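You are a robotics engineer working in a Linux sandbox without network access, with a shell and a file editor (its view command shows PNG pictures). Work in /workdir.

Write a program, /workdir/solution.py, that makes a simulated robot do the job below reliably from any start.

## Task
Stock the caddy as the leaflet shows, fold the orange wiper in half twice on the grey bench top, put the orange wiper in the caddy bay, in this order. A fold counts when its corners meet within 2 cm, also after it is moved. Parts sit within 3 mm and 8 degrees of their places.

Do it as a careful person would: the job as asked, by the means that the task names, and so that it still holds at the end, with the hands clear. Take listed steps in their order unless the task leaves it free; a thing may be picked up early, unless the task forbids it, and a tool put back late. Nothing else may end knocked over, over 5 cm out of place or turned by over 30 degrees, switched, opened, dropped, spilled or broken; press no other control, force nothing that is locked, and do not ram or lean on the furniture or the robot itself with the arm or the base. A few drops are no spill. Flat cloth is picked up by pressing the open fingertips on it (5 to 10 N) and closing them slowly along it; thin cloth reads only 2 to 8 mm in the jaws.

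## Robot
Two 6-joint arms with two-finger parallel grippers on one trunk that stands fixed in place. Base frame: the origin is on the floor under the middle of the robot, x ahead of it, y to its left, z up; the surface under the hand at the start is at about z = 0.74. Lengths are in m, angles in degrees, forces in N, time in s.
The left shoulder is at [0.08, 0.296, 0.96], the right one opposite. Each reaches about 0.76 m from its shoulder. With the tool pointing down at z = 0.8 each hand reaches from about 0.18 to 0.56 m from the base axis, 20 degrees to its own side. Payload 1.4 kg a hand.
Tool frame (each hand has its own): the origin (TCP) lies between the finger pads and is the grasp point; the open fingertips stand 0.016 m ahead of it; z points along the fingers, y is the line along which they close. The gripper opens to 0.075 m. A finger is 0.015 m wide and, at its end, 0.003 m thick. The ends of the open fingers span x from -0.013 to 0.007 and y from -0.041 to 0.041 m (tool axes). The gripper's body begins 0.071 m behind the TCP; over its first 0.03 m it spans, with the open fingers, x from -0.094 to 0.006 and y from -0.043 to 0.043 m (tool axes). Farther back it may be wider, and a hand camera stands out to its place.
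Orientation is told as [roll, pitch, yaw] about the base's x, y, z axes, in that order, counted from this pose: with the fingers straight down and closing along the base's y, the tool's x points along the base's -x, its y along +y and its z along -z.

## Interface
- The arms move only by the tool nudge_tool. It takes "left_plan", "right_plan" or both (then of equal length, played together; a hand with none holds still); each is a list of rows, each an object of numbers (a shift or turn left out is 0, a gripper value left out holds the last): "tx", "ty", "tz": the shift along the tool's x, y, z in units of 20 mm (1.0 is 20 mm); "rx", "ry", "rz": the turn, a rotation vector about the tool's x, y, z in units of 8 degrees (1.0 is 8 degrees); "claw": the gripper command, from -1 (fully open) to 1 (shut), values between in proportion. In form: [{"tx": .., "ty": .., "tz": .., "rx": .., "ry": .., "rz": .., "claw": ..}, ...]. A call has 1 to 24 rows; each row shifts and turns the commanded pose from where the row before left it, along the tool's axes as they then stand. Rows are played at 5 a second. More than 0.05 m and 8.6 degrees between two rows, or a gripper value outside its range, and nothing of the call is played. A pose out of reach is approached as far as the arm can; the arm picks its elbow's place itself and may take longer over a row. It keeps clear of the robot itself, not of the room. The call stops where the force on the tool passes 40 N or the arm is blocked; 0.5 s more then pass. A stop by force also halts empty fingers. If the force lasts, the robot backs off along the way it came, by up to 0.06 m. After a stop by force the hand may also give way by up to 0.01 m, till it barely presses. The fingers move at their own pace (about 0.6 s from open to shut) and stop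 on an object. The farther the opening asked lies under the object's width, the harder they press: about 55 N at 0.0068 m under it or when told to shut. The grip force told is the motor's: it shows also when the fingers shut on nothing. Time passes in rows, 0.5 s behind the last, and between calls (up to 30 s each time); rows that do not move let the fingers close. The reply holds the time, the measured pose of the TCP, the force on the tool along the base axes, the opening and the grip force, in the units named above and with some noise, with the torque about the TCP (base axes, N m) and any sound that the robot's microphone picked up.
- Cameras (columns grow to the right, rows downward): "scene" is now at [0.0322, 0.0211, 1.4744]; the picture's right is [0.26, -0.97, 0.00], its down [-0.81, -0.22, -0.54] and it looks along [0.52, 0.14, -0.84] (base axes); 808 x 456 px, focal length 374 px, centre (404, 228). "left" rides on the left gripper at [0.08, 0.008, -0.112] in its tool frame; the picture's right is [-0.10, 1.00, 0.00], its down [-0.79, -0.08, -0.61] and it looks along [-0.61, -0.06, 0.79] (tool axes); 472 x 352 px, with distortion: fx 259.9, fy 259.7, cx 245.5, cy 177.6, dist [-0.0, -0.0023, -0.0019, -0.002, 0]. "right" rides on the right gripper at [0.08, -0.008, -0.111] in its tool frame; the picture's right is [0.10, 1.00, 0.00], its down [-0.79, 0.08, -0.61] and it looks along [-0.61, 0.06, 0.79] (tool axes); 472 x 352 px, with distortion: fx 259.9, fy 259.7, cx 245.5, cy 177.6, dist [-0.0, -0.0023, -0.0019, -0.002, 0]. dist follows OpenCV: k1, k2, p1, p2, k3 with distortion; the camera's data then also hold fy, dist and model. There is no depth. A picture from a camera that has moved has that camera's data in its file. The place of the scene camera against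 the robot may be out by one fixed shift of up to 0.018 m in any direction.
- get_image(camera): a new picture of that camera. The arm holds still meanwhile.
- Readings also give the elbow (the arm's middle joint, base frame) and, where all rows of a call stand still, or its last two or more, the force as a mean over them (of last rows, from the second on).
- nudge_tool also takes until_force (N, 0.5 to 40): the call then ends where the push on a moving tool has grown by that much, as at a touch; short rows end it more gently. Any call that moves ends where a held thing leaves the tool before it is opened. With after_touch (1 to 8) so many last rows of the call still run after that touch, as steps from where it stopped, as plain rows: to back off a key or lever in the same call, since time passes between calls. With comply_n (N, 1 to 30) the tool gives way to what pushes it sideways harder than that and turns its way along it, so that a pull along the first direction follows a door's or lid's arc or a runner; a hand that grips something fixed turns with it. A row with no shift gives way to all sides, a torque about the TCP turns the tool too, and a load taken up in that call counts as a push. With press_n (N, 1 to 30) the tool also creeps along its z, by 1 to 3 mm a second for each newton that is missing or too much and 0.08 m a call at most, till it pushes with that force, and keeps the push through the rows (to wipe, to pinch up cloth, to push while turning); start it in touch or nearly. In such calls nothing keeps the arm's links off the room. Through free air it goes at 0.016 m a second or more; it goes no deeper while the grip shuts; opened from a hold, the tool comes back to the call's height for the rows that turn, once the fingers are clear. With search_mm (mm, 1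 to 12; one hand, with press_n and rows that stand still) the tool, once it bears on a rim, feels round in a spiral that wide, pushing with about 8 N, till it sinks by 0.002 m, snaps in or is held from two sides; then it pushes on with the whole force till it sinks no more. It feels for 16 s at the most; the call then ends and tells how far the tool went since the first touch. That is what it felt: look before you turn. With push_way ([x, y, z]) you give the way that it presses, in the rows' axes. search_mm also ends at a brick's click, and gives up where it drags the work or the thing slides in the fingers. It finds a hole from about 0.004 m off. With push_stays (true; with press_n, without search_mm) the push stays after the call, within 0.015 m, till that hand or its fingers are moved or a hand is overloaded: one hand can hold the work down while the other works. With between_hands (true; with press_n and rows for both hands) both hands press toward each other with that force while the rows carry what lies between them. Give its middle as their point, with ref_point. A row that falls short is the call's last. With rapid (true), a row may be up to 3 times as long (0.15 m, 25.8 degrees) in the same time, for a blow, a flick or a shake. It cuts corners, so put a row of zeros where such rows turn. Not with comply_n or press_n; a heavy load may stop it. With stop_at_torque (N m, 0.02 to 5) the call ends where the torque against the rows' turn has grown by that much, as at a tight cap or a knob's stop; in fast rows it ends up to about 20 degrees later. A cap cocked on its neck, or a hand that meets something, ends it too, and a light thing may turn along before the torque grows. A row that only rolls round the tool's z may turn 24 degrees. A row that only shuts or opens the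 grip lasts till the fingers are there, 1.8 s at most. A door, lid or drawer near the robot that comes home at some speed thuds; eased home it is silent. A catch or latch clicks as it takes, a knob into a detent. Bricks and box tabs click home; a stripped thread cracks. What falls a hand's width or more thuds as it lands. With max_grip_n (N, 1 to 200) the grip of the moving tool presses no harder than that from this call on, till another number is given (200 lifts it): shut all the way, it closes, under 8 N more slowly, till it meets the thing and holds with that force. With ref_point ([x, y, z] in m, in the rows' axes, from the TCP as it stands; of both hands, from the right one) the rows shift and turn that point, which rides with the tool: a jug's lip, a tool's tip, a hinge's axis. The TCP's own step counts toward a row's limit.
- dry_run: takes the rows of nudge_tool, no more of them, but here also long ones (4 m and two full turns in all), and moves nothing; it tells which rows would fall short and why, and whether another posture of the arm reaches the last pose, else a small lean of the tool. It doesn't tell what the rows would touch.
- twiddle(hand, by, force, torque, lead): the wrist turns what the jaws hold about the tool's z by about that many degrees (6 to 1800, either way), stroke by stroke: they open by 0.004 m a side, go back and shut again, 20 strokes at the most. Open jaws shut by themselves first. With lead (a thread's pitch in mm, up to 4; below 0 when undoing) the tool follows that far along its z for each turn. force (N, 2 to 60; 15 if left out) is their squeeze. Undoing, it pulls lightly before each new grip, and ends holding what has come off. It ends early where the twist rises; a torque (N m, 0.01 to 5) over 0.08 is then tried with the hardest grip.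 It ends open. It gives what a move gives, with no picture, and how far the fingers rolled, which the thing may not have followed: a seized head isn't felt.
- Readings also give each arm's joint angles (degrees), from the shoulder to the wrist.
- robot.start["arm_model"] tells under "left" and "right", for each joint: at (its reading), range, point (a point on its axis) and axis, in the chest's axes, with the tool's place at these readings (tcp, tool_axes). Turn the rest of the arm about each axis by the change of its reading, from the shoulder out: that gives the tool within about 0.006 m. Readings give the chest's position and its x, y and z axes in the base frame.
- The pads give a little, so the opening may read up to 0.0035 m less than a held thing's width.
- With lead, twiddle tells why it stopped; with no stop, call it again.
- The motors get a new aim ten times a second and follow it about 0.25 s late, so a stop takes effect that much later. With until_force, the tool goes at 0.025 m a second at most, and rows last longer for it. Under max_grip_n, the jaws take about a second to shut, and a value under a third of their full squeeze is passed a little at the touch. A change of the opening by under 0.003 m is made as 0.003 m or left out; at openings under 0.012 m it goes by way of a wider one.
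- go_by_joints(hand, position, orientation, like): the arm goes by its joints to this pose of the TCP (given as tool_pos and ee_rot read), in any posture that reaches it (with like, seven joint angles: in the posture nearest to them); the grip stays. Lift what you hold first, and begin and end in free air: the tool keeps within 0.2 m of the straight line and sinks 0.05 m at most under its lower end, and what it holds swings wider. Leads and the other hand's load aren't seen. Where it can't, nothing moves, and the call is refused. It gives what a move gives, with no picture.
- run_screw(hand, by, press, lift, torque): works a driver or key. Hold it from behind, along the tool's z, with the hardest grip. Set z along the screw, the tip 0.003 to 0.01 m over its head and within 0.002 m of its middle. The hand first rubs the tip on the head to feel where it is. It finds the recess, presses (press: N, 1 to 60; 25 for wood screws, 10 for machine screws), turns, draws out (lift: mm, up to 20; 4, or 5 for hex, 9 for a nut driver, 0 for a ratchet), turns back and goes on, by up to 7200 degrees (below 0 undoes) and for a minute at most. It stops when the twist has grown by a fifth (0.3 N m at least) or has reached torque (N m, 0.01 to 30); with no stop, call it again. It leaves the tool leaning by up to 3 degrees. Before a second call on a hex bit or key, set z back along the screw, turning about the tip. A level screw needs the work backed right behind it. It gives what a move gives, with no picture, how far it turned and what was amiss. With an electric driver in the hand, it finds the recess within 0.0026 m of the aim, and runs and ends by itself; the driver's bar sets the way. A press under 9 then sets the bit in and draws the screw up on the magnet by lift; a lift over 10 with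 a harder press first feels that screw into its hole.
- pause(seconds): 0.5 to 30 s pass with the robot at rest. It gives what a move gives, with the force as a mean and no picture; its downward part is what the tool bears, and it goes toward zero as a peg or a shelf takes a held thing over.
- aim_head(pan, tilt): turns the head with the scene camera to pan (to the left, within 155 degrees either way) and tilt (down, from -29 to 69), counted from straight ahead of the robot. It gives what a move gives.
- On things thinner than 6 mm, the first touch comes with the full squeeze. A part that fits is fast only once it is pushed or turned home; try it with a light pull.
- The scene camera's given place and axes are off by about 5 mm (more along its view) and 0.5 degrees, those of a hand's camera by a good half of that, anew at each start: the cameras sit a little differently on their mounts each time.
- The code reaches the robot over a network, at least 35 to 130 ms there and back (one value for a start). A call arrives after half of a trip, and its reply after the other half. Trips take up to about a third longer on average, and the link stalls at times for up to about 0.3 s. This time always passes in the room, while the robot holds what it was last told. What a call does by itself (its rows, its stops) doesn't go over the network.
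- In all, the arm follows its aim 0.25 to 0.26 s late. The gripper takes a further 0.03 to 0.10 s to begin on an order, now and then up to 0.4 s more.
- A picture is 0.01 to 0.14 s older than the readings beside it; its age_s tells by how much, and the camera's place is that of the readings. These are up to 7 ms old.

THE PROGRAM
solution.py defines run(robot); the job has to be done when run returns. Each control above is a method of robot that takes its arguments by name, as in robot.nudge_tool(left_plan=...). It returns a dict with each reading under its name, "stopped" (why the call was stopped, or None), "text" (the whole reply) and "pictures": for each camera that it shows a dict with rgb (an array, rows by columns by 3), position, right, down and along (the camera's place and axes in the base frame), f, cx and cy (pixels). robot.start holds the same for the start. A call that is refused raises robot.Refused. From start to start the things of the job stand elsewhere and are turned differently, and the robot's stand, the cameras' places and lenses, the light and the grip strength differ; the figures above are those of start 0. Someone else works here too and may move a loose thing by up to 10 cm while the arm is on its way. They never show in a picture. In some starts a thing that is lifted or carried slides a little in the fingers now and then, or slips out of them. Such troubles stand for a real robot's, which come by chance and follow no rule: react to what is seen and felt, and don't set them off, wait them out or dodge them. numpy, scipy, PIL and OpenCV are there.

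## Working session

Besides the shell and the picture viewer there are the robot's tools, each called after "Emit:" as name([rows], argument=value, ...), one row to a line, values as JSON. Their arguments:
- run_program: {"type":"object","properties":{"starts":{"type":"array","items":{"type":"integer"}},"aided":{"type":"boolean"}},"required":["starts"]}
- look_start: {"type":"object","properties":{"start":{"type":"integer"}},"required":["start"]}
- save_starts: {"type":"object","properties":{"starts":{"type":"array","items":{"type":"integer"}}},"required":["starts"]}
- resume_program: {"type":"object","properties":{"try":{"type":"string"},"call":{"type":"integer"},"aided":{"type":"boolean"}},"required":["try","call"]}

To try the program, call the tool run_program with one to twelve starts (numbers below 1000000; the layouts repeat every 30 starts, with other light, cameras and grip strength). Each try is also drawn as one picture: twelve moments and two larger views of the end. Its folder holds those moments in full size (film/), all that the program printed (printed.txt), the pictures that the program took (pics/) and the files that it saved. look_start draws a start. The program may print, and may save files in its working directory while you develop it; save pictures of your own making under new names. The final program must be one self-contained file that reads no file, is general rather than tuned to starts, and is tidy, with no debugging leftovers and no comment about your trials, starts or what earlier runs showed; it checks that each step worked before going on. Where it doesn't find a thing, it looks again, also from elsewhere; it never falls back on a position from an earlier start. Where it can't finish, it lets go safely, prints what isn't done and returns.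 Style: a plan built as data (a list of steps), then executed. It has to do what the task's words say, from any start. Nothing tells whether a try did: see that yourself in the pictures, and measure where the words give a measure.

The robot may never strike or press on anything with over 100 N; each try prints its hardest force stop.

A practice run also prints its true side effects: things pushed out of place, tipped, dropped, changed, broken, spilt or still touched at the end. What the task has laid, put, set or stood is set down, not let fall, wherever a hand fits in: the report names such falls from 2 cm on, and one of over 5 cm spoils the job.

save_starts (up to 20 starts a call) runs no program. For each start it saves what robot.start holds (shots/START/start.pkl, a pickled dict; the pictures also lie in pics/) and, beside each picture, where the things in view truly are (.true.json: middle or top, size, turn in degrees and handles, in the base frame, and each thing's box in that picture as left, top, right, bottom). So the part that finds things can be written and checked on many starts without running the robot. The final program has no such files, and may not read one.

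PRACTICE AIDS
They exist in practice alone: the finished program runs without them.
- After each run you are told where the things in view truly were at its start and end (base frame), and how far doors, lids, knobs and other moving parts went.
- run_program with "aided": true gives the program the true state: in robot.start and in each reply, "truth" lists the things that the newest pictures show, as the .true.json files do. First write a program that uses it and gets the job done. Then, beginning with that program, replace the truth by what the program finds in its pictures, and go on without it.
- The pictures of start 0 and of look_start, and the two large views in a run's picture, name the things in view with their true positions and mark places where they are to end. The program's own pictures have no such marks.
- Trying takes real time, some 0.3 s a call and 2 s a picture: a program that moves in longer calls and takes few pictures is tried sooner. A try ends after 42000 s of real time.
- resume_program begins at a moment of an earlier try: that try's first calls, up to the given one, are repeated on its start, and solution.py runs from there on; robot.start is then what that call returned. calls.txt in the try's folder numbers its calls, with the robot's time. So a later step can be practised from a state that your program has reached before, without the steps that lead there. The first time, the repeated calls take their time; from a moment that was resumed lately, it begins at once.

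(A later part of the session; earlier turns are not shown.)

```bash
cd /workdir/dev; cp src/60_wiper.py old_wiper2.py; cat > src/60_wiper.py <<'E'
# ---------------------------------------------------------------- seeing the wiper

WIPER_SIDE = 0.30
WIPER_Z = BENCH_Z + 0.002
WIPER_CHART = Chart((0.10, -0.85), (0.90, 0.40), 0.001)


def wiper_cover(view):
    """For each pixel the share that the wiper takes up."""
    red, green, blue = np.moveaxis(view.smooth + 5, -1, 0)
    orange = (red > 2.0 * blue) & (red > 1.45 * green) & (green > 1.15 * blue)
    core = largest_patch(ndimage.binary_opening(orange, np.ones((5, 5))))
    if core.sum() < 250:
        raise Trouble("the wiper is not seen")
    warm = view.rgb[..., 0] - view.rgb[..., 2]
    usual = blurred(warm * core, 4) / np.maximum(blurred(core, 4), 1e-6)
    usual = np.where(ndimage.binary_dilation(core, iterations=12), usual, np.inf)
    return np.where(core, 1, np.clip(warm / np.maximum(usual, 0.5 * np.median(warm[core])), 0, 1)).astype(np.float32)


@dataclass
class Corner:
    """Where two straight stretches of an outline meet: their directions from there, their lengths."""

    point: np.ndarray
    ways: np.ndarray
    lengths: np.ndarray
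    blunt: float

    @property
    def angle(self):
        return np.degrees(np.arccos(self.ways[0] @ self.ways[1]))


def line_through(points):
    """The middle and direction of the line that fits points, and their greatest distance from it."""
    offsets = points - points.mean(0)
    way = np.linalg.svd(offsets, full_matrices=False)[2][0]
    return points.mean(0), way * np.sign(way @ offsets[-1]), np.abs(np.cross(offsets, way)[:, 2]).max()


class Outline:
    """The wiper's outline as if it all lay at one height, counter-clockwise from above."""

    def __init__(self, view, z=WIPER_Z):
        pixels = view.project(WIPER_CHART.points(z))
        self.seen = view.inside(pixels, 0)
        if view.tool is not None:
            self.seen &= ~cover(view, view.pose, (view.tool, view.opening), grow=3)(pixels)
        mask = (view.sample(pixels, blurred(wiper_cover(view), 0.5)) > 0.5) & self.seen
        self.mask = ndimage.binary_fill_holes(largest_patch(mask))
        if self.mask.sum() < 1000:
            raise Trouble("the wiper is not on the bench")
        border = cv2.findContours(self.mask.astype(np.uint8), cv2.RETR_EXTERNAL, cv2.CHAIN_APPROX_NONE)[0][0]
        places = ndimage.gaussian_filter1d(WIPER_CHART.place(border[:, 0, ::-1]), 1.5, axis=0, mode="wrap")
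        run = np.cumsum(np.linalg.norm(places - np.roll(places, 1, 0), axis=1))
        even = np.arange(0, run[-1], 0.001)
        self.points = np.c_[np.stack([np.interp(even, run, each) for each in places.T], 1), np.full(len(even), z)]
        self.sure = WIPER_CHART.read(ndimage.minimum_filter(self.seen, 7), self.points) > 0.5
        self.area = self.mask.sum() * WIPER_CHART.cell**2
        self.middle = at_height(WIPER_CHART.place(np.argwhere(self.mask).mean(0)), z)

    def farthest(self, heading):
        return self.points[(self.points @ level(heading)).argmax()]

    @cached_property
    def depth(self):
        return ndimage.distance_transform_edt(self.mask) * WIPER_CHART.cell

    @cached_property
    def corners(self):
        before, after = (unit(np.roll(self.points, shift, 0) - self.points) for shift in (20, -20))
        bend = np.degrees(np.arctan2(np.cross(-before, after)[:, 2], -(before * after).sum(1)))
        corners = []
        for index in np.flatnonzero((bend == ndimage.maximum_filter1d(bend, 41, mode="wrap")) & (bend > 45)):
            sides = [(index + way * np.arange(8, 320)) % len(bend) for way in (1, -1)]
            if not all(self.sure[side[:25]].all() for side in sides):
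                continue
            lengths = [max(n for n in range(20, 313, 4) if n == 20 or line_through(self.points[side[:n]])[2] < 0.004)
                       for side in sides]
            (a, a_way, _), (b, b_way, _) = (line_through(self.points[side[:min(n, 50)]]) for side, n in zip(sides, lengths))
            point = a + a_way * np.cross(b - a, b_way)[2] / np.cross(a_way, b_way)[2]
            corners.append(Corner(point, np.array([a_way, b_way]), (np.array(lengths) + 8) / 1000,
                                  np.linalg.norm(self.points - point, axis=1).min()))
        return corners

    def corner_near(self, point):
        near = [corner.point for corner in self.corners if np.linalg.norm((corner.point - point)[:2]) < 0.03]
        if not near:
            raise Trouble("a corner of the wiper is not where it was")
        return min(near, key=lambda corner: np.linalg.norm(corner - point))

    def offset_from(self, earlier, near):
        """By how much the cloth around a point is shifted against an earlier outline."""
        window, wider = (Chart(near - reach, near + reach, 0.001).points(0) for reach in (0.06, 0.075))
        seen, now = (np.float32(WIPER_CHART.read(each, wider)) for each in (self.seen, self.mask))
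        before = np.float32(2 * WIPER_CHART.read(earlier.mask, window) - 1)
        scores = cv2.matchTemplate((2 * now - 1) * seen, before, cv2.TM_CCORR)
        scores /= np.maximum(cv2.matchTemplate(seen, np.ones_like(before), cv2.TM_CCORR), 1)
        shifts = (np.moveaxis(np.indices(scores.shape), 0, -1) - (np.array(scores.shape) - 1) / 2) * 0.001
        best = np.unravel_index((scores - 100 * (shifts**2).sum(-1)).argmax(), scores.shape)
        dbg('offset', shifts[best], scores[best])  #dbg
        if scores[best] < 0.6:
            raise Trouble("the wiper has been moved")
        return at_height(shifts[best], 0)


# ---------------------------------------------------------------- handling the wiper

PINCH_OPENING = 0.036


@dataclass
class Pinch:
    """The place between the fingertips on the cloth, and the hand's heading."""

    place: np.ndarray
    heading: float
    opening: float = PINCH_OPENING
    cost: float = 0.0

    def moved(self, motion):
        return replace(self, place=carry(motion, self.place), heading=self.heading + heading_of(motion[:3, 0]))


def taking(start, turn, end):
    """The level motion that takes one point to another and turns about it."""
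    return pose_of(end) @ turn_about_z(turn) @ pose_of(-start)


def tip_of(pose):
    """The lowest point between the fingertips."""
    return carry(pose, FINGER_END + [np.clip(-0.1 * pose[2, 0], 0, 0.007), 0, 0])


def tips(rig, hands=SIDE):
    return {hand: tip_of(rig.arms[hand].pose) for hand in hands}


def pinch_poses(room, hand, pinch):
    """Poses with level jaws that put the fingertips on a pinch's place, each with its cost, best first."""
    leans = np.arange(-20, 56, 5.0)
    axes = tool_axes(pinch.heading, leans)
    points = pinch.place - axes @ FINGER_END - axes[:, :, 0] * np.clip(leans / 600, 0, 0.007)[:, None]
    fits = in_reach(hand, points, axes, spare=0.015, room=8) & in_reach(hand, points + 0.04 * UP, axes, room=6)
    twist = wrapped(pinch.heading - heading_of(pinch.place - arm_root(hand)))
    gaps = room.clearance(arm_balls(hand, points, axes, pinch.opening))
    costs = (leans / 25) ** 2 + (twist / 60) ** 2 + crowding(gaps, 0.015)
    return [(costs[k], pose_of(points[k], axes[k])) for k in np.argsort(costs) if fits[k] and costs[k] < 100]


def pinches_along(place, way, opening=PINCH_OPENING):
    """Both pinches at a place whose jaws close along a direction."""
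    return [Pinch(place, heading_of(way) + turn, opening) for turn in (-90, 90)]


def pinches_near(outline, point, way, inset=0.008):
    """For each heading the pinch nearest to a point that has both fingertips on the cloth.

    Those cost least that close along the given direction.
    """
    places = Chart(point - 0.06, point + 0.06, 0.002).points(WIPER_Z).reshape(-1, 3)
    pinches = []
    for heading in heading_of(way) + np.arange(-180, 180, 7.5):
        apart = level(heading + 90) * (PINCH_OPENING / 2 + 0.0015)
        inside = np.minimum(*(WIPER_CHART.read(outline.depth, places + side * apart) for side in (-1, 1)))
        costs = np.linalg.norm(places - point, axis=1) + 5 * np.maximum(inset - inside, 0)
        pinches.append(Pinch(places[costs.argmin()], heading, cost=costs.min() / 0.01 + 6 - 6 * abs(unit(apart) @ unit(way))))
    return pinches


@dataclass
class Hold:
    """A hand's pinch, its pose for taking it and its pose for laying the cloth down."""

    pinch: Pinch
    start: np.ndarray
    end: np.ndarray
    cost: float


def choose_holds(room, candidates, motion):
    """The cheapest hold for each hand that keeps the arms apart before and after a motion."""
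    options = {}
    for hand, pinches in candidates.items():
        holds = [Hold(pinch, start, end, pinch.cost + first + last) for pinch in pinches for (first, start), (last, end)
                 in product(*(pinch_poses(room, hand, each)[::2] for each in (pinch, pinch.moved(motion))))]
        options[hand] = sorted(holds, key=lambda hold: hold.cost)[:60]
    for holds in sorted(product(*options.values()), key=lambda holds: sum(hold.cost for hold in holds)):
        stages = zip(*([balls_at(hand, hold.start), balls_at(hand, hold.end)] for hand, hold in zip(options, holds)))
        if len(holds) == 1 or all(balls_apart(*stage) > 0.04 for stage in stages):
            dbg('chosen', [(round(h.cost, 1), round(h.pinch.heading), h.pinch.place, [round(np.degrees(np.arcsin(-q[2, 0]))) for q in (h.start, h.end)]) for h in holds])  #dbg
            return dict(zip(options, holds))
    raise Trouble("the hands cannot take the wiper where it lies")


def touch_down(rig, poses):
    """From just above these poses, lower the fingertips until they touch."""
    above = {hand: shifted(pose, 0.010 * UP) for hand, pose in poses.items()}
    rig.move_together({hand: [pose] for hand, pose in above.items()}, step=0.02)
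    rig.settle(above, within=0.0015, tries=3)
    for hand in poses:
        rig.push(hand, -0.03 * UP, step=0.005, until_force=3)
        dbg('touch', hand, tip_of(rig.arms[hand].pose) - tip_of(poses[hand]), rig.arms[hand].force)  #dbg


def take_holds(rig, room, holds, adjust, hover=0.04):
    """Press the fingertips on the cloth and close them along it; returns the jaws' openings.

    adjust(hand, outline) gives the motion that corrects a pinch by what the hand's camera sees.
    """
    opening = max(hold.pinch.opening for hold in holds.values())
    travel(rig, room, {hand: shifted(hold.start, hover * UP) for hand, hold in holds.items()}, opening=opening)
    poses = {hand: adjust(hand, Outline(rig.look(hand))) @ hold.start for hand, hold in holds.items()}
    touch_down(rig, poses)
    for hand in holds:
        rig.sweep({hand: np.zeros(3)}, opening, 0, press_n=8, push_way=(-rig.arms[hand].read[2, :3]).tolist())
        dbg('pinched', hand, tip_of(rig.arms[hand].pose) - tip_of(poses[hand]), rig.arms[hand].force, rig.arms[hand].opening)  #dbg
        rig.look(hand)  #dbg
    rig.lift_off(holds, 0.045)
    return {hand: rig.arms[hand].opening for hand in holds}


def lead_wiper(rig, room, tracks, ends=None, step=0.025, **options):
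    """Lead fingertips along equally long lists of points while the hands turn toward end poses."""
    wishes = {}
    for hand, track in tracks.items():
        start = rig.arms[hand].pose
        shares = np.arange(1, len(track) + 1) / len(track)
        wishes[hand] = [at_tip(point, turning(hand, start, ends[hand] if ends else start, share))
                        for point, share in zip(track, shares)]
    follow(rig, room, wishes, step=step, **options)
    if any(rig.arms[hand].opening < 0.0008 for hand in tracks):
        raise Trouble("the wiper slipped out of the fingers")


def line(start, end, count):
    return np.linspace(start, end, count + 1)[1:]


def raise_wiper(rig, room, tops, ends):
    """Lift the held cloth off the bench and bring the fingertips to their tops."""
    starts = tips(rig, tops)
    first, last = (np.mean(list(each.values()), 0) for each in (starts, tops))
    shares = line(0, 1, 8)
    middles = first + (last - first) * np.c_[shares**2, shares**2, np.minimum(1.3 * shares, 1)]
    tracks = {}
    for hand in tops:
        out, goal = starts[hand] - first, tops[hand] - last
        turns = heading_of(out) + wrapped(heading_of(goal) - heading_of(out)) * np.clip(2 * shares - 1, 0, 1)
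        tracks[hand] = middles + level(turns) * line(np.linalg.norm(out), np.linalg.norm(goal), 8)[:, None]
    lead_wiper(rig, room, tracks, ends, step=0.03, rest=2)


def stretch(rig):
    """Part the hands until the cloth between them is taut; returns how far apart they are."""
    left, right = rig.arms["left"], rig.arms["right"]
    way = unit(left.point - right.point)
    slack = (right.force - left.force) @ way
    for _ in range(12):
        rig.play({hand: [shifted(arm.command, 0.006 * SIDE[hand] * way)] for hand, arm in rig.arms.items()}, rest=2)
        span = np.linalg.norm(np.subtract(*tips(rig).values()))
        dbg('span', round(span, 4), round((right.force - left.force) @ way, 1), round(slack, 1))  #dbg
        if (right.force - left.force) @ way > 4:
            break
    return span


def lay_wiper(rig, room, ends, toward, length, drag=0.08, taut=False):
    """Let the held cloth hang free, then draw it toward a heading while it sinks onto the bench."""
    lasts = {hand: tip_of(pose) for hand, pose in ends.items()}
    rise = (length + 0.02) * UP - (length + drag) * level(toward)
    raise_wiper(rig, room, {hand: last + rise for hand, last in lasts.items()}, ends)
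    if taut:
        across = lasts["left"] - lasts["right"]
        wider = unit(across) * stretch(rig) - across
        lasts = {hand: last + SIDE[hand] * wider / 2 for hand, last in lasts.items()}
    rig.look('scene'); W('hanging')  #dbg
    lead_wiper(rig, room, {hand: line(last + rise, last + 0.02 * UP, 8) for hand, last in lasts.items()}, ends)
    return {hand: shifted(pose, lasts[hand] - tip_of(pose)) for hand, pose in ends.items()}


def let_go(rig, room, hands, opening=0.03):
    rig.play({hand: [rig.arms[hand].command] for hand in hands}, opening=opening, rest=1)
    travel(rig, room, {hand: park_pose(hand) for hand in hands})


E
sed -i 's/from dataclasses import dataclass, field/from dataclasses import dataclass, field, replace/' src/00_head.py
cat > c6.py <<'E'
def FE(tag):
    c=W(tag); d=lambda i,j:np.linalg.norm(c[i]-c[j]); dbg(tag,'fold1 err',np.round(min([d(0,1),d(2,3)],[d(0,3),d(1,2)],key=max),4),'all',round(max(d(i,j) for i in range(4) for j in range(i)),4))
def survey(rig,tag):
    o=Outline(rig.look('scene')); dbg(tag,round(o.area,4),[(np.round(c.point[:2],3).tolist(),round(c.angle),c.lengths.tolist(),round(c.blunt,3)) for c in o.corners]); FE(tag); return o
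def flatten(rig,room,o,x_far,left_y):
    c={'left':o.farthest(45),'right':o.farthest(-45)}; way=unit(c['left']-c['right'])
    motion=taking(c['left'],90-heading_of(way),np.array([x_far,left_y,WIPER_Z]))
    holds=choose_holds(room,{h:pinches_near(o,c[h],way) for h in SIDE},motion)
    dbg(take_holds(rig,room,holds,lambda h,seen:pose_of(seen.offset_from(o,holds[h].pinch.place))))
    ends={h:shifted(k.end,[0,-SIDE[h]*0.019,0]) for h,k in holds.items()}
    ends=lay_wiper(rig,room,ends,0,0.29,drag=0.02,taut=True)
    touch_down(rig,ends)
    rig.sweep({h:np.array([0,SIDE[h]*0.025,-0.003]) for h in SIDE},0.003,PINCH_OPENING)
    travel(rig,room,{h:park_pose(h) for h in SIDE})
def fold1(rig,room,o,x_end):
    q={h:[o.corner_near(o.farthest(SIDE[h]*a)) for a in (45,135)] for h in SIDE}
    def pinch(h,a,b): return (a+b)/2+level(heading_of(a-b)-90*SIDE[h])*0.010
    P={h:pinch(h,*q[h]) for h in SIDE}; across=P['left']-P['right']
    motion=taking(P['left'],90-heading_of(across),np.array([x_end,P['left'][1],WIPER_Z]))
    holds=choose_holds(room,{h:pinches_along(P[h],q[h][0]-q[h][1]) for h in SIDE},motion)
    def adjust(h,seen):
        a,b=[seen.corner_near(p) for p in q[h]]; dbg('hem',h,a,b,np.linalg.norm(a-b)); return taking(P[h],0,pinch(h,a,b))
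    dbg(take_holds(rig,room,holds,adjust,0.09))
    ends=lay_wiper(rig,room,{h:k.end for h,k in holds.items()},180,0.14,drag=0.05)
    rig.look('scene'); FE('laid1'); rig.look('left'); rig.look('right')
    let_go(rig,room,SIDE,0.02)
def fold2(rig,room,o,y_end,opening):
    q=[o.corner_near(o.farthest(a)) for a in (45,135,-135,-45)]; h='right'
    def mid(q): return np.mean(q,0),unit(q[0]+q[1]-q[2]-q[3])
    P,way=mid(q); motion=taking(P,90-heading_of(way),np.array([P[0],y_end,WIPER_Z]))
    holds=choose_holds(room,{h:pinches_along(P,way,opening)},motion)
    def adjust(h,seen):
        r=[seen.corner_near(q[k]) for k in (0,3)]; dbg('ends',r,q); w=unit(r[0]-r[1])
        return taking(P,0,P+w*((np.mean(r,0)-P)@w))
    dbg(take_holds(rig,room,holds,adjust,0.10))
    ends=lay_wiper(rig,room,{h:holds[h].end},90,0.14,drag=0.05)
    rig.look('scene'); FE('laid2'); rig.look('right')
    let_go(rig,room,[h],0.025)
def run(robot):
    rig,caddy=dev_setup(robot,park=False); room=dev_room(caddy); cx,cy=caddy[:2,3]
    flatten(rig,room,survey(rig,'start'),0.53,cy-0.15)
    fold1(rig,room,survey(rig,'flat'),0.30)
    fold2(rig,room,survey(rig,'fold1'),cy-0.17,0.05)
    survey(rig,'fold2')
E
python3 build.py c6.py 25 && python3 - <<'E'
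from lib import *
import glob
for f in sorted(glob.glob('../runs/020*/v*scene.pkl'))[:3]:
    import time; t=time.time(); o=Outline(load_view(f)); print(f,round(o.area,4),[(np.round(c.point[:2],3).tolist(),round(c.angle),c.lengths.tolist(),round(c.blunt,3)) for c in o.corners],time.time()-t)
E
```

```text
../runs/020_start25/v000_scene.pkl 0.0608 [([0.174, -0.411], 76, [0.248, 0.204], np.float64(0.006)), ([0.426, -0.39], 94, [0.284, 0.248], np.float64(0.003)), ([0.4, -0.103], 67, [0.14, 0.284], np.float64(0.006)), ([0.229, -0.129], 51, [0.028, 0.036], np.float64(0.009)), ([0.199, -0.165], 116, [0.128, 0.032], np.float64(0.002))] 0.21598577499389648
../runs/020_start25/v005_scene.pkl 0.1182 [([0.531, -0.405], 97, [0.28, 0.036], np.float64(0.002)), ([0.9, -0.623], 74, [0.32, 0.128], np.float64(0.001)), ([0.884, -0.234], 117, [0.276, 0.124], np.float64(0.002)), ([0.507, -0.117], 21, [0.068, 0.096], np.float64(0.035))] 0.15866446495056152
../runs/020_start25/v008_scene.pkl 0.0694 [([0.263, -0.394], 67, [0.028, 0.052], np.float64(0.012)), ([0.478, -0.363], 112, [0.224, 0.068], np.float64(0.004)), ([0.476, -0.102], 88, [0.244, 0.216], np.float64(0.005)), ([0.228, -0.108], 95, [0.204, 0.248], np.float64(0.004))] 0.1416339874267578
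```

Emit:
resume_program(try="014_start25", call=65, aided=true)

```text
start 25: the program ran to its end; ended at 157 s after 16 calls; force stops 0; side effects: press wiper is still touched; picture: runs/023_start25/film.png
truly, at the start (base frame, m): oil bottle middle [0.507, 0.265, 0.784], turned -85.0 degrees; spirit bottle middle [0.41, 0.229, 0.778], turned -69.0 degrees; grease pot middle [0.462, 0.385, 0.764], turned 4.0 degrees; polish bottle middle [0.58, 0.252, 0.774], turned -128.0 degrees; swab tube middle [0.555, 0.142, 0.78], turned 46.0 degrees; brass brush middle [0.453, 0.217, 0.781], turned -90.0 degrees; go gauge middle [0.301, 0.254, 0.773], turned -85.0 degrees; loupe middle [0.197, 0.29, 0.761], turned 62.0 degrees; no-go gauge middle [0.254, 0.328, 0.773], turned -67.0 degrees; bristle brush middle [0.225, 0.215, 0.781], turned -93.0 degrees; orange wiper middle [0.373, -0.197, 0.763], its own corners [[0.375, -0.222, 0.741], [0.304, -0.263, 0.741], [0.411, -0.177, 0.748], [0.425, -0.092, 0.741]], 23% lying open; grey bench top top [0.498, -0.16, 0.74], turned -90.0 degrees; caddy bay top [0.298, 0.055, 0.744], turned -90.0 degrees; care caddy middle [0.348, 0.055, 0.752], turned -90.0 degrees; leaflet middle [0.707, -0.02, 0.873], turned -88.0 degrees
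truly, at the end (base frame, m): oil bottle middle [0.507, 0.265, 0.784], turned -85.0 degrees; spirit bottle middle [0.41, 0.229, 0.778], turned -69.0 degrees; grease pot middle [0.462, 0.385, 0.764], turned 4.0 degrees; polish bottle middle [0.58, 0.252, 0.774], turned -128.0 degrees; swab tube middle [0.555, 0.142, 0.78], turned 46.0 degrees; brass brush middle [0.453, 0.217, 0.781], turned -90.0 degrees; orange wiper middle [0.198, -0.245, 0.912], its own corners [[0.19, -0.121, 0.756], [0.215, -0.114, 1.039], [0.235, -0.337, 1.057], [0.204, -0.39, 0.797]], 18% lying open; grey bench top top [0.498, -0.16, 0.74], turned -90.0 degrees; care caddy middle [0.348, 0.055, 0.752], turned -90.0 degrees
```

```bash
cd /workdir/dev; ./L.sh 023_start25 5 0.8; tail -3 ../runs/023_start25/moves.txt | cut -c1-600
```

```text
[4s c1 t123.0] start 0.0608 [([0.174, -0.411], 76, [0.248, 0.204], (0.006)), ([0.426, -0.39], 94, [0.284, 0.248], (0.003)), ([0.4, -0.103], 67, [0.14, 0.284], (0.006)), ([0.229, -0.129], 51, [0.028, 0.036], (0.009)), ([0.199, -0.1
[4s c1 t123.0] wiper start [[0.237, -0.134, 0.743], [0.393, -0.105, 0.755], [0.429, -0.391, 0.741], [0.22, -0.404, 0.743]] 0.71 0.781 sides [0.271 0.159 0.288 0.209]
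[4s c1 t123.0] start fold1 err [0.1594 0.2092] all 0.346
[5s c1 t123.0] chosen [((6.9), -10, ([ 0.3905, -0.1351,  0.742 ]), [20, 40]), ((2.7), -10, ([ 0.4122, -0.3655,  0.742 ]), [0, 0])]
[10s c3 t130.0] offset [ 0.0055 -0.0005] 0.978905
[11s c4 t130.0] offset [-0.0055 -0.0065] 0.98411965
[20s c9 t135.9] touch left [ 0.0028 -0.0034  0.0029] [ 0.8 -0.2 -0.1]
[24s c10 t137.5] touch right [ 0.0026  0.     -0.0015] [ 0.3  0.3 -0.3]
[38s c11 t142.6] pinched left [ 0.0084 -0.0188  0.0012] [-1.53  1.01  5.52] 0.0008
[64s c13 t151.3] pinched right [ 0.0038  0.0016 -0.0037] [-0.66  0.19  7.81] 0.0024
[69s c15 t152.5] {'left': 0.0008, 'right': 0.0024}
[82s c16 t157.4] last):
  File "solution.py", line 1619, in run
    try: _run(Rec(robot))
         ~~~~^^^^^^^^^^^^
  File "solution.py", line 1612, in run
    flatten(rig,room,survey(rig,'start'),0.53,cy-0.15)
    ~~~~~~~^^^^^^^^^^^^^^^^^^^^^^^^^^^^^^^^^^^^^^^^^^^
  File "solution.py", line 1582, in flatten
    ends=lay_wiper(rig,room,ends,0,0.29,drag=0.02,taut=True)
  File "solution.py", line 1492, in lay_wiper
    raise_wiper(rig, room, {hand: last + rise for hand, last in lasts.items()}, ends)
    ~~~~~~~~~~~^^^^^^^^^^^^^^^^^^^^^^^^^^^^^^^^^^^^^^^^^^^^^^^^^^^^^^^^^^^^^^^^^^^^^^
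  File "solution.py", line 1471, in raise_wiper
    lead_wiper(rig, room, tracks, ends, step=0.03, rest=2)
    ~~~~~~~~~~^^^^^^^^^^^^^^^^^^^^^^^^^^^^^^^^^^^^^^^^^^^^
  File "solution.py", line 1453, in lead_wiper
    raise Trouble("the wiper slipped out of the fingers")
<run_path>.Trouble: the wiper slipped out of the fingers

c15 t152.5 right at [ 0.4045 -0.3645  0.7765] lag [ 7.6 -5.8 23.1] 1.7 F [-0.3  1.9 -0.8] open 0.0024 {} None []
c16 t157.4 left at [ 0.2013 -0.1498  1.0619] lag [-1.7  4.6  1.2] 2.9 F [ 0.19 -1.21  0.38] open 0.0005 {} None []
c16 t157.4 right at [ 0.2024 -0.341   1.0665] lag [-0.6 -2.4 -1.2] 2.0 F [0.02 0.99 0.45] open 0.0024 {} None []
```

View /workdir/view/v.png

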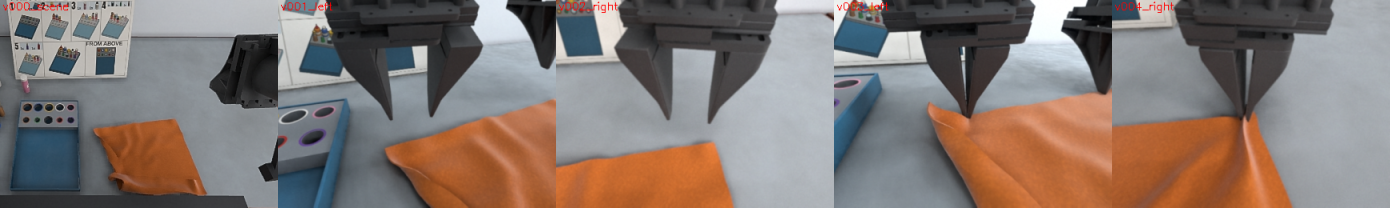

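```bash
cd /workdir/dev; cat ../runs/023_start25/moves.txt | cut -c1-170 | sed -n 5,20p
```

```text
c6 t132.5 left at [ 0.3958 -0.1359  0.7658] lag [-0.4  4.7 -4.5] 0.9 F [-1.1  0.8 -0.1] open 0.0365 {} None []
c6 t132.5 right at [ 0.4057 -0.3716  0.7667] lag [-11.9  -3.5 -12. ] 2.1 F [-0.8  0.7  0.3] open 0.0362 {} None []
c7 t133.3 left at [ 0.3961 -0.1342  0.7633] lag [0.7 3.1 1.5] 0.7 F [ 1.  -1.8 -0.2] open 0.0365 {} None []
c7 t133.3 right at [ 0.4049 -0.3718  0.7669] lag [-10.1  -3.6 -10.8] 1.7 F [-0.2  0.1  0.8] open 0.0362 {} None []
c8 t134.1 left at [ 0.3957 -0.1339  0.7661] lag [2.3 1.1 4.7] 0.5 F [-1.6  1.8 -0.2] open 0.0365 {} None []
c8 t134.1 right at [ 0.4062 -0.3723  0.7664] lag [-9.7 -3.2 -9.3] 1.5 F [-0.5  0.8  0.8] open 0.0362 {} None []
c9 t135.9 left at [ 0.3998 -0.139   0.7624] lag [ -2.    6.1 -21.2] 1.5 F [ 0.8 -0.2 -0.1] open 0.0365 {'until_force': 3} stopped in row 6 (left hand): the force on the t
c10 t137.5 right at [ 0.4102 -0.372   0.7565] lag [-13.8  -3.7 -29.5] 2.2 F [ 0.3  0.3 -0.3] open 0.0362 {'until_force': 3} stopped in row 5 (right hand): the force on th
c11 t142.6 left at [ 0.405  -0.1534  0.7606] lag [0. 0. 0.] 0.0 F [-1.53  1.01  5.52] open 0.0008 {} None []
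c13 t151.3 right at [ 0.4116 -0.3706  0.7543] lag [0. 0. 0.] 0.0 F [-0.66  0.19  7.81] open 0.0024 {} None []
c15 t152.5 left at [ 0.4012 -0.1524  0.7708] lag [ 3.8 -0.9 34.5] 1.4 F [ 0.1 -1.5  0. ] open 0.0008 {} None []
c15 t152.5 right at [ 0.4045 -0.3645  0.7765] lag [ 7.6 -5.8 23.1] 1.7 F [-0.3  1.9 -0.8] open 0.0024 {} None []
c16 t157.4 left at [ 0.2013 -0.1498  1.0619] lag [-1.7  4.6  1.2] 2.9 F [ 0.19 -1.21  0.38] open 0.0005 {} None []
c16 t157.4 right at [ 0.2024 -0.341   1.0665] lag [-0.6 -2.4 -1.2] 2.0 F [0.02 0.99 0.45] open 0.0024 {} None []
```

```bash
cd /workdir/dev; python3 - <<'E'
s=open('src/60_wiper.py').read()
s=s.replace("""        rig.sweep({hand: np.zeros(3)}, opening, 0, press_n=8, push_way=(-rig.arms[hand].read[2, :3]).tolist())
""","""        arm = rig.arms[hand]
        for _ in range(2):
            if arm.opening > 0.008:
                rig.sweep({hand: np.zeros(3)}, arm.opening, 0, press_n=8, push_way=(-arm.read[2, :3]).tolist())
""")
s=s.replace("""    rig.lift_off(holds, 0.045)
    return {hand: rig.arms[hand].opening for hand in holds}
""","""    rig.lift_off(holds, 0.045)
    if min(rig.arms[hand].opening for hand in holds) < 0.0012:
        raise Trouble("the fingers did not catch the wiper")
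    return {hand: rig.arms[hand].opening for hand in holds}
""")
open('src/60_wiper.py','w').write(s)
s=open('c6.py').read()
s=s.replace("def flatten(rig,room,o,x_far,left_y):","def flatten(rig,room,o,x_far,left_y,inset):").replace("pinches_near(o,c[h],way)","pinches_near(o,c[h],way,inset)")
s=s.replace("""    flatten(rig,room,survey(rig,'start'),0.53,cy-0.15)
""","""    o=survey(rig,'start')
    for k in range(4):
        try: flatten(rig,room,o,0.53,cy-0.15,0.012+0.003*k)
        except Trouble as e: dbg(e); let_go(rig,room,SIDE)
        o=survey(rig,'flat')
        if o.area>0.083: break
""").replace("fold1(rig,room,survey(rig,'flat'),0.30)","fold1(rig,room,o,0.30)")
open('c6.py','w').write(s)
E
python3 build.py c6.py 25
```

```text
(no output)
```

Emit:
resume_program(try="014_start25", call=65, aided=true)

```text
start 25: the program ran to its end; ended at 200 s after 48 calls; force stops 0; side effects: none; picture: runs/024_start25/film.png
truly, at the start (base frame, m): oil bottle middle [0.507, 0.265, 0.784], turned -85.0 degrees; spirit bottle middle [0.41, 0.229, 0.778], turned -69.0 degrees; grease pot middle [0.462, 0.385, 0.764], turned 4.0 degrees; polish bottle middle [0.58, 0.252, 0.774], turned -128.0 degrees; swab tube middle [0.555, 0.142, 0.78], turned 46.0 degrees; brass brush middle [0.453, 0.217, 0.781], turned -90.0 degrees; go gauge middle [0.301, 0.254, 0.773], turned -85.0 degrees; loupe middle [0.197, 0.29, 0.761], turned 62.0 degrees; no-go gauge middle [0.254, 0.328, 0.773], turned -67.0 degrees; bristle brush middle [0.225, 0.215, 0.781], turned -93.0 degrees; orange wiper middle [0.373, -0.197, 0.763], its own corners [[0.375, -0.222, 0.741], [0.304, -0.263, 0.741], [0.411, -0.177, 0.748], [0.425, -0.092, 0.741]], 23% lying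 open; grey bench top top [0.498, -0.16, 0.74], turned -90.0 degrees; caddy bay top [0.298, 0.055, 0.744], turned -90.0 degrees; care caddy middle [0.348, 0.055, 0.752], turned -90.0 degrees; leaflet middle [0.707, -0.02, 0.873], turned -88.0 degrees
truly, at the end (base frame, m): oil bottle middle [0.507, 0.265, 0.784], turned -85.0 degrees; spirit bottle middle [0.41, 0.229, 0.778], turned -69.0 degrees; grease pot middle [0.462, 0.385, 0.764], turned 4.0 degrees; polish bottle middle [0.58, 0.252, 0.774], turned -128.0 degrees; swab tube middle [0.555, 0.142, 0.78], turned 46.0 degrees; brass brush middle [0.453, 0.217, 0.781], turned -90.0 degrees; go gauge middle [0.301, 0.254, 0.773], turned -85.0 degrees; loupe middle [0.197, 0.29, 0.761], turned 62.0 degrees; no-go gauge middle [0.254, 0.328, 0.773], turned -67.0 degrees; bristle brush middle [0.225, 0.215, 0.781], turned -93.0 degrees; orange wiper middle [0.364, -0.116, 0.75], its own corners [[0.242, -0.047, 0.755], [0.518, -0.029, 0.751], [0.38, -0.023, 0.763], [0.275, -0.208, 0.741]], 42% lying open; grey bench top top [0.498, -0.16, 0.74], turned -90.0 degrees; caddy bay top [0.298, 0.055, 0.744], turned -90.0 degrees
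```

```bash
cd /workdir/dev; ./L.sh 024_start25 6 0.7 | grep -v "span\|offset\|touch\|wiper hang"
```

```text
[4s c1 t123.0] start 0.0608 [([0.174, -0.411], 76, [0.248, 0.204], (0.006)), ([0.426, -0.39], 94, [0.284, 0.248], (0.003)), ([0.4, -0.103], 67, [0.14, 0.284], (0.006)), ([0.229, -0.129], 51, [0.028, 0.036], (0.009)), ([0.199, -0.1
[4s c1 t123.0] wiper start [[0.237, -0.134, 0.743], [0.393, -0.105, 0.755], [0.429, -0.391, 0.741], [0.22, -0.404, 0.743]] 0.71 0.781 sides [0.271 0.159 0.288 0.209]
[4s c1 t123.0] start fold1 err [0.1594 0.2092] all 0.346
[4s c1 t123.0] chosen [((7.5), -17, ([ 0.3845, -0.1391,  0.742 ]), [20, 40]), ((3.3), -10, ([ 0.4082, -0.3615,  0.742 ]), [0, 0])]
[36s c11 t139.9] pinched left [ 0.0022 -0.0052  0.0018] [-0.97  1.17  5.12] 0.0019
[52s c13 t144.2] pinched right [ 0.0024  0.0013 -0.0011] [-0.66  0.01  6.72] 0.0078
[56s c15 t145.5] {'left': 0.0019, 'right': 0.0073}
[155s c39 t186.4] flat 0.0368 [([0.241, -0.207], 103, [0.052, 0.076], (0.003)), ([0.287, -0.231], 132, [0.184, 0.048], (0.001)), ([0.526, -0.05], 62, [0.032, 0.064], (0.001)), ([0.394, -0.041], 131, [0.056, 0.048], (0.004)), ([0.2
[155s c39 t186.4] wiper flat [[0.245, -0.053, 0.755], [0.522, -0.046, 0.751], [0.384, -0.035, 0.763], [0.272, -0.215, 0.741]] 0.42 0.779 sides [0.165 0.277 0.139 0.214]
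[155s c39 t186.4] flat fold1 err [0.1649 0.1387] all 0.302
[156s c39 t186.4] the hands cannot take the wiper where it lies
[159s c42 t190.9] flat 0.0368 [([0.241, -0.207], 104, [0.052, 0.08], (0.003)), ([0.287, -0.231], 132, [0.184, 0.048], (0.001)), ([0.526, -0.052], 70, [0.036, 0.064], (0.0)), ([0.393, -0.041], 131, [0.056, 0.048], (0.004)), ([0.251
[159s c42 t190.9] wiper flat [[0.245, -0.053, 0.755], [0.522, -0.046, 0.751], [0.384, -0.035, 0.763], [0.272, -0.215, 0.741]] 0.42 0.779 sides [0.165 0.277 0.139 0.214]
[159s c42 t190.9] flat fold1 err [0.1649 0.1387] all 0.302
[160s c42 t190.9] the hands cannot take the wiper where it lies
[163s c45 t195.3] flat 0.0368 [([0.241, -0.208], 104, [0.052, 0.08], (0.003)), ([0.287, -0.231], 132, [0.184, 0.048], (0.001)), ([0.534, -0.111], 115, [0.068, 0.152], (0.004)), ([0.526, -0.051], 69, [0.036, 0.064], (0.001)), ([0.3
[163s c45 t195.3] wiper flat [[0.245, -0.053, 0.755], [0.522, -0.046, 0.751], [0.384, -0.035, 0.763], [0.272, -0.215, 0.741]] 0.42 0.779 sides [0.165 0.277 0.139 0.214]
[163s c45 t195.3] flat fold1 err [0.1649 0.1387] all 0.302
[164s c45 t195.3] the hands cannot take the wiper where it lies
[169s c48 t199.9] flat 0.0368 [([0.241, -0.208], 104, [0.052, 0.076], (0.003)), ([0.286, -0.231], 131, [0.184, 0.048], (0.001)), ([0.534, -0.111], 115, [0.064, 0.152], (0.004)), ([0.526, -0.049], 61, [0.032, 0.064], (0.001)), ([0.
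[169s c48 t199.9] wiper flat [[0.245, -0.053, 0.755], [0.522, -0.046, 0.751], [0.384, -0.035, 0.763], [0.272, -0.215, 0.741]] 0.42 0.779 sides [0.165 0.277 0.139 0.214]
[169s c48 t199.9] flat fold1 err [0.1649 0.1387] all 0.302
[169s c48 t199.9] Traceback (most recent call last):
  File "solution.py", line 1629, in run
    try: _run(Rec(robot))
         ~~~~^^^^^^^^^^^^
  File "solution.py", line 1623, in run
    fold1(rig,room,o,0.30)
    ~~~~~^^^^^^^^^^^^^^^^^
  File "solution.py", line 1596, in fold1
    holds=choose_holds(room,{h:pinches_along(P[h],q[h][0]-q[h][1]) for h in SIDE},motion)
  File "solution.py", line 1413, in choose_holds
    raise Trouble("the hands cannot take the wiper where it lies")
<run_path>.Trouble: the hands cannot take the wiper where it lies
```

View /workdir/view/v.png

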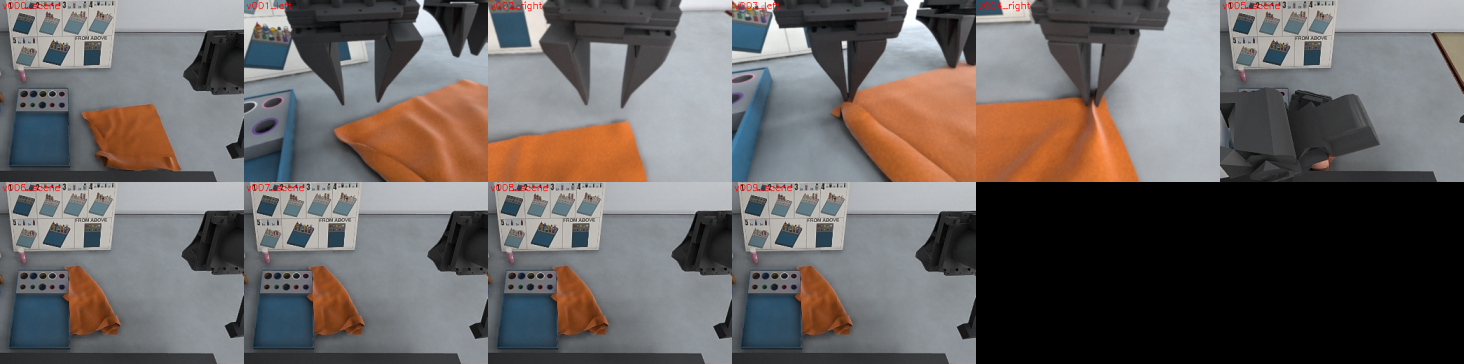

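```bash
cd /workdir/dev; grep "span\|hang\|track" ../runs/024_start25/log.txt | cut -c1-200 | head -24;  sed -n '/^c1[3-9] \|^c2[0-2] \|^c2[89] \|^c3[0-5] /p' ../runs/024_start25/moves.txt | cut -c1-125
```

```text
[5s c1 t123.0] track left 9 0.6
[5s c1 t123.0] track right 9 0.0
[57s c15 t145.5] track left 9 0.6
[57s c15 t145.5] track right 9 2.2
[72s c17 t151.4] span 0.1964 1.9 1.6
[75s c18 t152.5] span 0.2083 2.2 1.6
[77s c19 t153.7] span 0.2209 1.6 1.6
[80s c20 t154.9] span 0.2324 1.8 1.6
[82s c21 t156.1] span 0.2434 2.0 1.6
[85s c22 t157.2] span 0.2549 1.5 1.6
[87s c23 t158.4] span 0.2668 1.5 1.6
[90s c24 t159.6] span 0.2799 1.4 1.6
[93s c25 t160.8] span 0.2909 1.7 1.6
[95s c26 t161.9] span 0.3023 1.4 1.6
[98s c27 t163.1] span 0.3145 1.6 1.6
[101s c28 t164.3] span 0.3275 1.3 1.6
[101s c29 t164.3] wiper hanging [[0.166, -0.002, 0.794], [0.197, -0.077, 1.025], [0.175, -0.024, 0.84], [0.248, -0.205, 0.757]] 0.2 1.061 sides [0.222 0.245 0.194 0.212]
[102s c29 t164.3] track left 9 3.8
[102s c29 t164.3] track right 9 0.0
[149s c37 t180.7] track left 9 0.0
[150s c37 t180.7] track right 9 0.6
[157s c40 t188.4] track left 9 0.0
[157s c40 t188.4] track right 9 0.0
[161s c43 t192.7] track left 9 0.0
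c13 t144.2 right at [ 0.4051 -0.3668  0.7569] lag [0. 0. 0.] 0.0 F [-0.66  0.01  6.72] open 0.0078 {} stopped in row 11 (righ
c15 t145.5 left at [ 0.3951 -0.1533  0.7964] lag [-2.5  6.5 10.2] 1.8 F [ 1.2 -2.7  0. ] open 0.0019 {} None []
c15 t145.5 right at [ 0.4026 -0.3653  0.7928] lag [ 2.9 -1.4  9.1] 0.5 F [0.3 0.7 0. ] open 0.0073 {} None []
c16 t150.2 left at [ 0.193  -0.1499  1.0675] lag [ 0.7  2.9 -4.2] 0.7 F [ 0.48 -1.14  0.12] open 0.0019 {} None []
c16 t150.2 right at [ 0.1984 -0.3365  1.069 ] lag [-0.1 -2.4 -3.5] 1.1 F [0.13 0.43 0.66] open 0.0073 {} None []
c17 t151.4 left at [ 0.1924 -0.1412  1.0671] lag [ 1.5  0.2 -4. ] 1.3 F [ 0.48 -1.35  0.57] open 0.0019 {} None []
c17 t151.4 right at [ 0.1976 -0.3437  1.0692] lag [ 1.2 -0.5 -3.4] 1.3 F [0.48 0.58 0.2 ] open 0.0073 {} None []
c18 t152.5 left at [ 0.1921 -0.1341  1.0663] lag [ 1.9 -0.9 -3.3] 1.4 F [-0.04 -1.79  0.58] open 0.0019 {} None []
c18 t152.5 right at [ 0.198  -0.3484  1.0683] lag [ 1.1 -1.5 -2.3] 1.1 F [ 0.05  0.4  -0.59] open 0.0073 {} None []
c19 t153.7 left at [ 0.1919 -0.1284  1.0668] lag [ 2.2 -0.5 -3.8] 1.3 F [-0.14 -0.93  0.46] open 0.0019 {} None []
c19 t153.7 right at [ 0.1985 -0.3554  1.0671] lag [ 0.8 -0.1 -0.8] 0.9 F [-0.06  0.7  -0.76] open 0.0073 {} None []
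c20 t154.9 left at [ 0.1922 -0.1224  1.0664] lag [ 2.  -0.5 -3.4] 1.2 F [-0.3  -1.21  0.19] open 0.0019 {} None []
c20 t154.9 right at [ 0.1991 -0.3609  1.0677] lag [ 0.6 -0.4 -1.3] 1.0 F [ 0.    0.57 -0.47] open 0.0073 {} None []
c21 t156.1 left at [ 0.1917 -0.1168  1.0667] lag [ 2.6 -0.1 -3.8] 1.2 F [-0.14 -1.5   0.37] open 0.0019 {} None []
c21 t156.1 right at [ 0.1985 -0.3663  1.0679] lag [ 1.5 -0.7 -1.2] 1.1 F [ 0.1   0.55 -0.59] open 0.0073 {} None []
c22 t157.2 left at [ 0.1927 -0.1115  1.0667] lag [ 1.6  0.7 -3.8] 1.1 F [ 0.15 -1.04  0.29] open 0.0019 {} None []
c22 t157.2 right at [ 0.1996 -0.3726  1.0689] lag [ 0.6 -0.3 -2.1] 1.1 F [ 0.22  0.49 -0.77] open 0.0073 {} None []
c28 t164.3 left at [ 0.1938 -0.0742  1.0681] lag [ 1.2 -0.4 -5.5] 1.2 F [-0.2  -0.84  0.4 ] open 0.0019 {} None []
c28 t164.3 right at [ 0.2011 -0.4079  1.0712] lag [ 0.2 -0.3 -3.4] 1.0 F [ 0.27  0.44 -0.85] open 0.0073 {} None []
c30 t170.3 left at [ 0.5009 -0.0842  0.7865] lag [ -0.3  -0.  -13.7] 0.7 F [-1.8  3.2 -0.3] open 0.0019 {} None []
c30 t170.3 right at [ 0.5236 -0.4131  0.79  ] lag [ -6.1   3.3 -12.4] 1.5 F [-3.5  0.7 -0.7] open 0.0073 {} None []
c31 t171.9 left at [ 0.5046 -0.0767  0.7688] lag [ 3.2 -3.4 -0.3] 1.7 F [0.1 0.2 0.2] open 0.0019 {} None []
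c31 t171.9 right at [ 0.5237 -0.4131  0.7825] lag [ -6.1   3.3 -14.9] 1.4 F [-0.1 -0.3  0.4] open 0.0073 {} None []
c32 t172.7 left at [ 0.5079 -0.0799  0.7702] lag [ 2.9 -3.5 -1.6] 1.3 F [ 0.9 -1.4 -1. ] open 0.0019 {} None []
c32 t172.7 right at [ 0.5193 -0.4111  0.7685] lag [ -8.2   5.1 -15.3] 1.8 F [0.8 0.  0.3] open 0.0073 {} None []
c33 t173.4 right at [ 0.5144 -0.4086  0.7644] lag [ -5.    4.4 -11.4] 1.0 F [ 0.  -0.8 -0.2] open 0.0073 {} None []
c34 t174.2 right at [ 0.5175 -0.4093  0.7662] lag [-4.8  4.2 -9.7] 0.9 F [ 0.4 -0.2  0.2] open 0.0073 {} None []
c35 t176.2 left at [ 0.5137 -0.0851  0.7625] lag [ -3.2   1.6 -23.5] 0.9 F [ 0.3 -0.3  1. ] open 0.0019 {'until_force': 3} st
```

```bash
cd /workdir/dev; python3 - <<'E'
s=open('src/60_wiper.py').read()
s=s.replace("""        for _ in range(2):
            if arm.opening > 0.008:
                rig.sweep({hand: np.zeros(3)}, arm.opening, 0, press_n=8, push_way=(-arm.read[2, :3]).tolist())
""","""        for _ in range(3):
            if not rig.sweep({hand: np.zeros(3)}, arm.opening, 0, press_n=8, push_way=(-arm.read[2, :3]).tolist()):
                break
""")
open('src/60_wiper.py','w').write(s)
s=open('src/10_arm.py').read()
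s=s.replace("count = int(abs(end - start) / 0.0035)","count = max(1, int(abs(end - start) / 0.0035))")
s=s.replace("""            dbg_move(self, hand, reply, {})  #dbg
""","""            dbg_move(self, hand, reply, {})  #dbg
        return reply["stopped"]
""").replace('"""Move the fingers slowly between two openings while the hands shift."""','"""Move the fingers slowly between two openings while the hands shift; tells why it stopped."""')
open('src/10_arm.py','w').write(s)
E
cat > L.sh <<'E'
#!/bin/bash
# L.sh RUN [cols] [scale] [lo] [hi] [filter]
cd /workdir/dev; grep -v "] track .* [0-9]\{1,2\}\.[0-9]$" ../runs/$1/log.txt | grep -v "${X:-zzz}" | grep -v '^    ~\|^    \^' | sed 's/np.float64//g; s/array//g; s/\[[0-9]*s c/[c/' | cut -c1-${C:-230}; python3 mv.py $1 ${4:-0} ${5:-999} ${2:-5} ${3:-1} $6
E
python3 build.py c6.py 25
```

```text
(no output)
```

Emit:
resume_program(try="014_start25", call=65, aided=true)

```text
start 25: the program ran to its end; ended at 254 s after 73 calls; force stops 0; side effects: none; picture: runs/025_start25/film.png
truly, at the start (base frame, m): oil bottle middle [0.507, 0.265, 0.784], turned -85.0 degrees; spirit bottle middle [0.41, 0.229, 0.778], turned -69.0 degrees; grease pot middle [0.462, 0.385, 0.764], turned 4.0 degrees; polish bottle middle [0.58, 0.252, 0.774], turned -128.0 degrees; swab tube middle [0.555, 0.142, 0.78], turned 46.0 degrees; brass brush middle [0.453, 0.217, 0.781], turned -90.0 degrees; go gauge middle [0.301, 0.254, 0.773], turned -85.0 degrees; loupe middle [0.197, 0.29, 0.761], turned 62.0 degrees; no-go gauge middle [0.254, 0.328, 0.773], turned -67.0 degrees; bristle brush middle [0.225, 0.215, 0.781], turned -93.0 degrees; orange wiper middle [0.373, -0.197, 0.763], its own corners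 [[0.375, -0.222, 0.741], [0.304, -0.263, 0.741], [0.411, -0.177, 0.748], [0.425, -0.092, 0.741]], 23% lying open; grey bench top top [0.498, -0.16, 0.74], turned -90.0 degrees; caddy bay top [0.298, 0.055, 0.744], turned -90.0 degrees; care caddy middle [0.348, 0.055, 0.752], turned -90.0 degrees; leaflet middle [0.707, -0.02, 0.873], turned -88.0 degrees
truly, at the end (base frame, m): oil bottle middle [0.507, 0.265, 0.784], turned -85.0 degrees; spirit bottle middle [0.41, 0.229, 0.778], turned -69.0 degrees; grease pot middle [0.462, 0.385, 0.764], turned 4.0 degrees; polish bottle middle [0.58, 0.252, 0.774], turned -128.0 degrees; swab tube middle [0.555, 0.142, 0.78], turned 46.0 degrees; brass brush middle [0.453, 0.217, 0.781], turned -90.0 degrees; go gauge middle [0.301, 0.254, 0.773], turned -85.0 degrees; loupe middle [0.197, 0.29, 0.761], turned 62.0 degrees; no-go gauge middle [0.254, 0.328, 0.773], turned -67.0 degrees; bristle brush middle [0.225, 0.215, 0.781], turned -93.0 degrees; orange wiper middle [0.37, -0.199, 0.753], its own corners [[0.288, -0.17, 0.744], [0.441, -0.236, 0.741], [0.464, -0.229, 0.741], [0.387, -0.325, 0.743]], 34% lying open; grey bench top top [0.498, -0.16, 0.74], turned -90.0 degrees; caddy bay top [0.298, 0.055, 0.744], turned -90.0 degrees
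```

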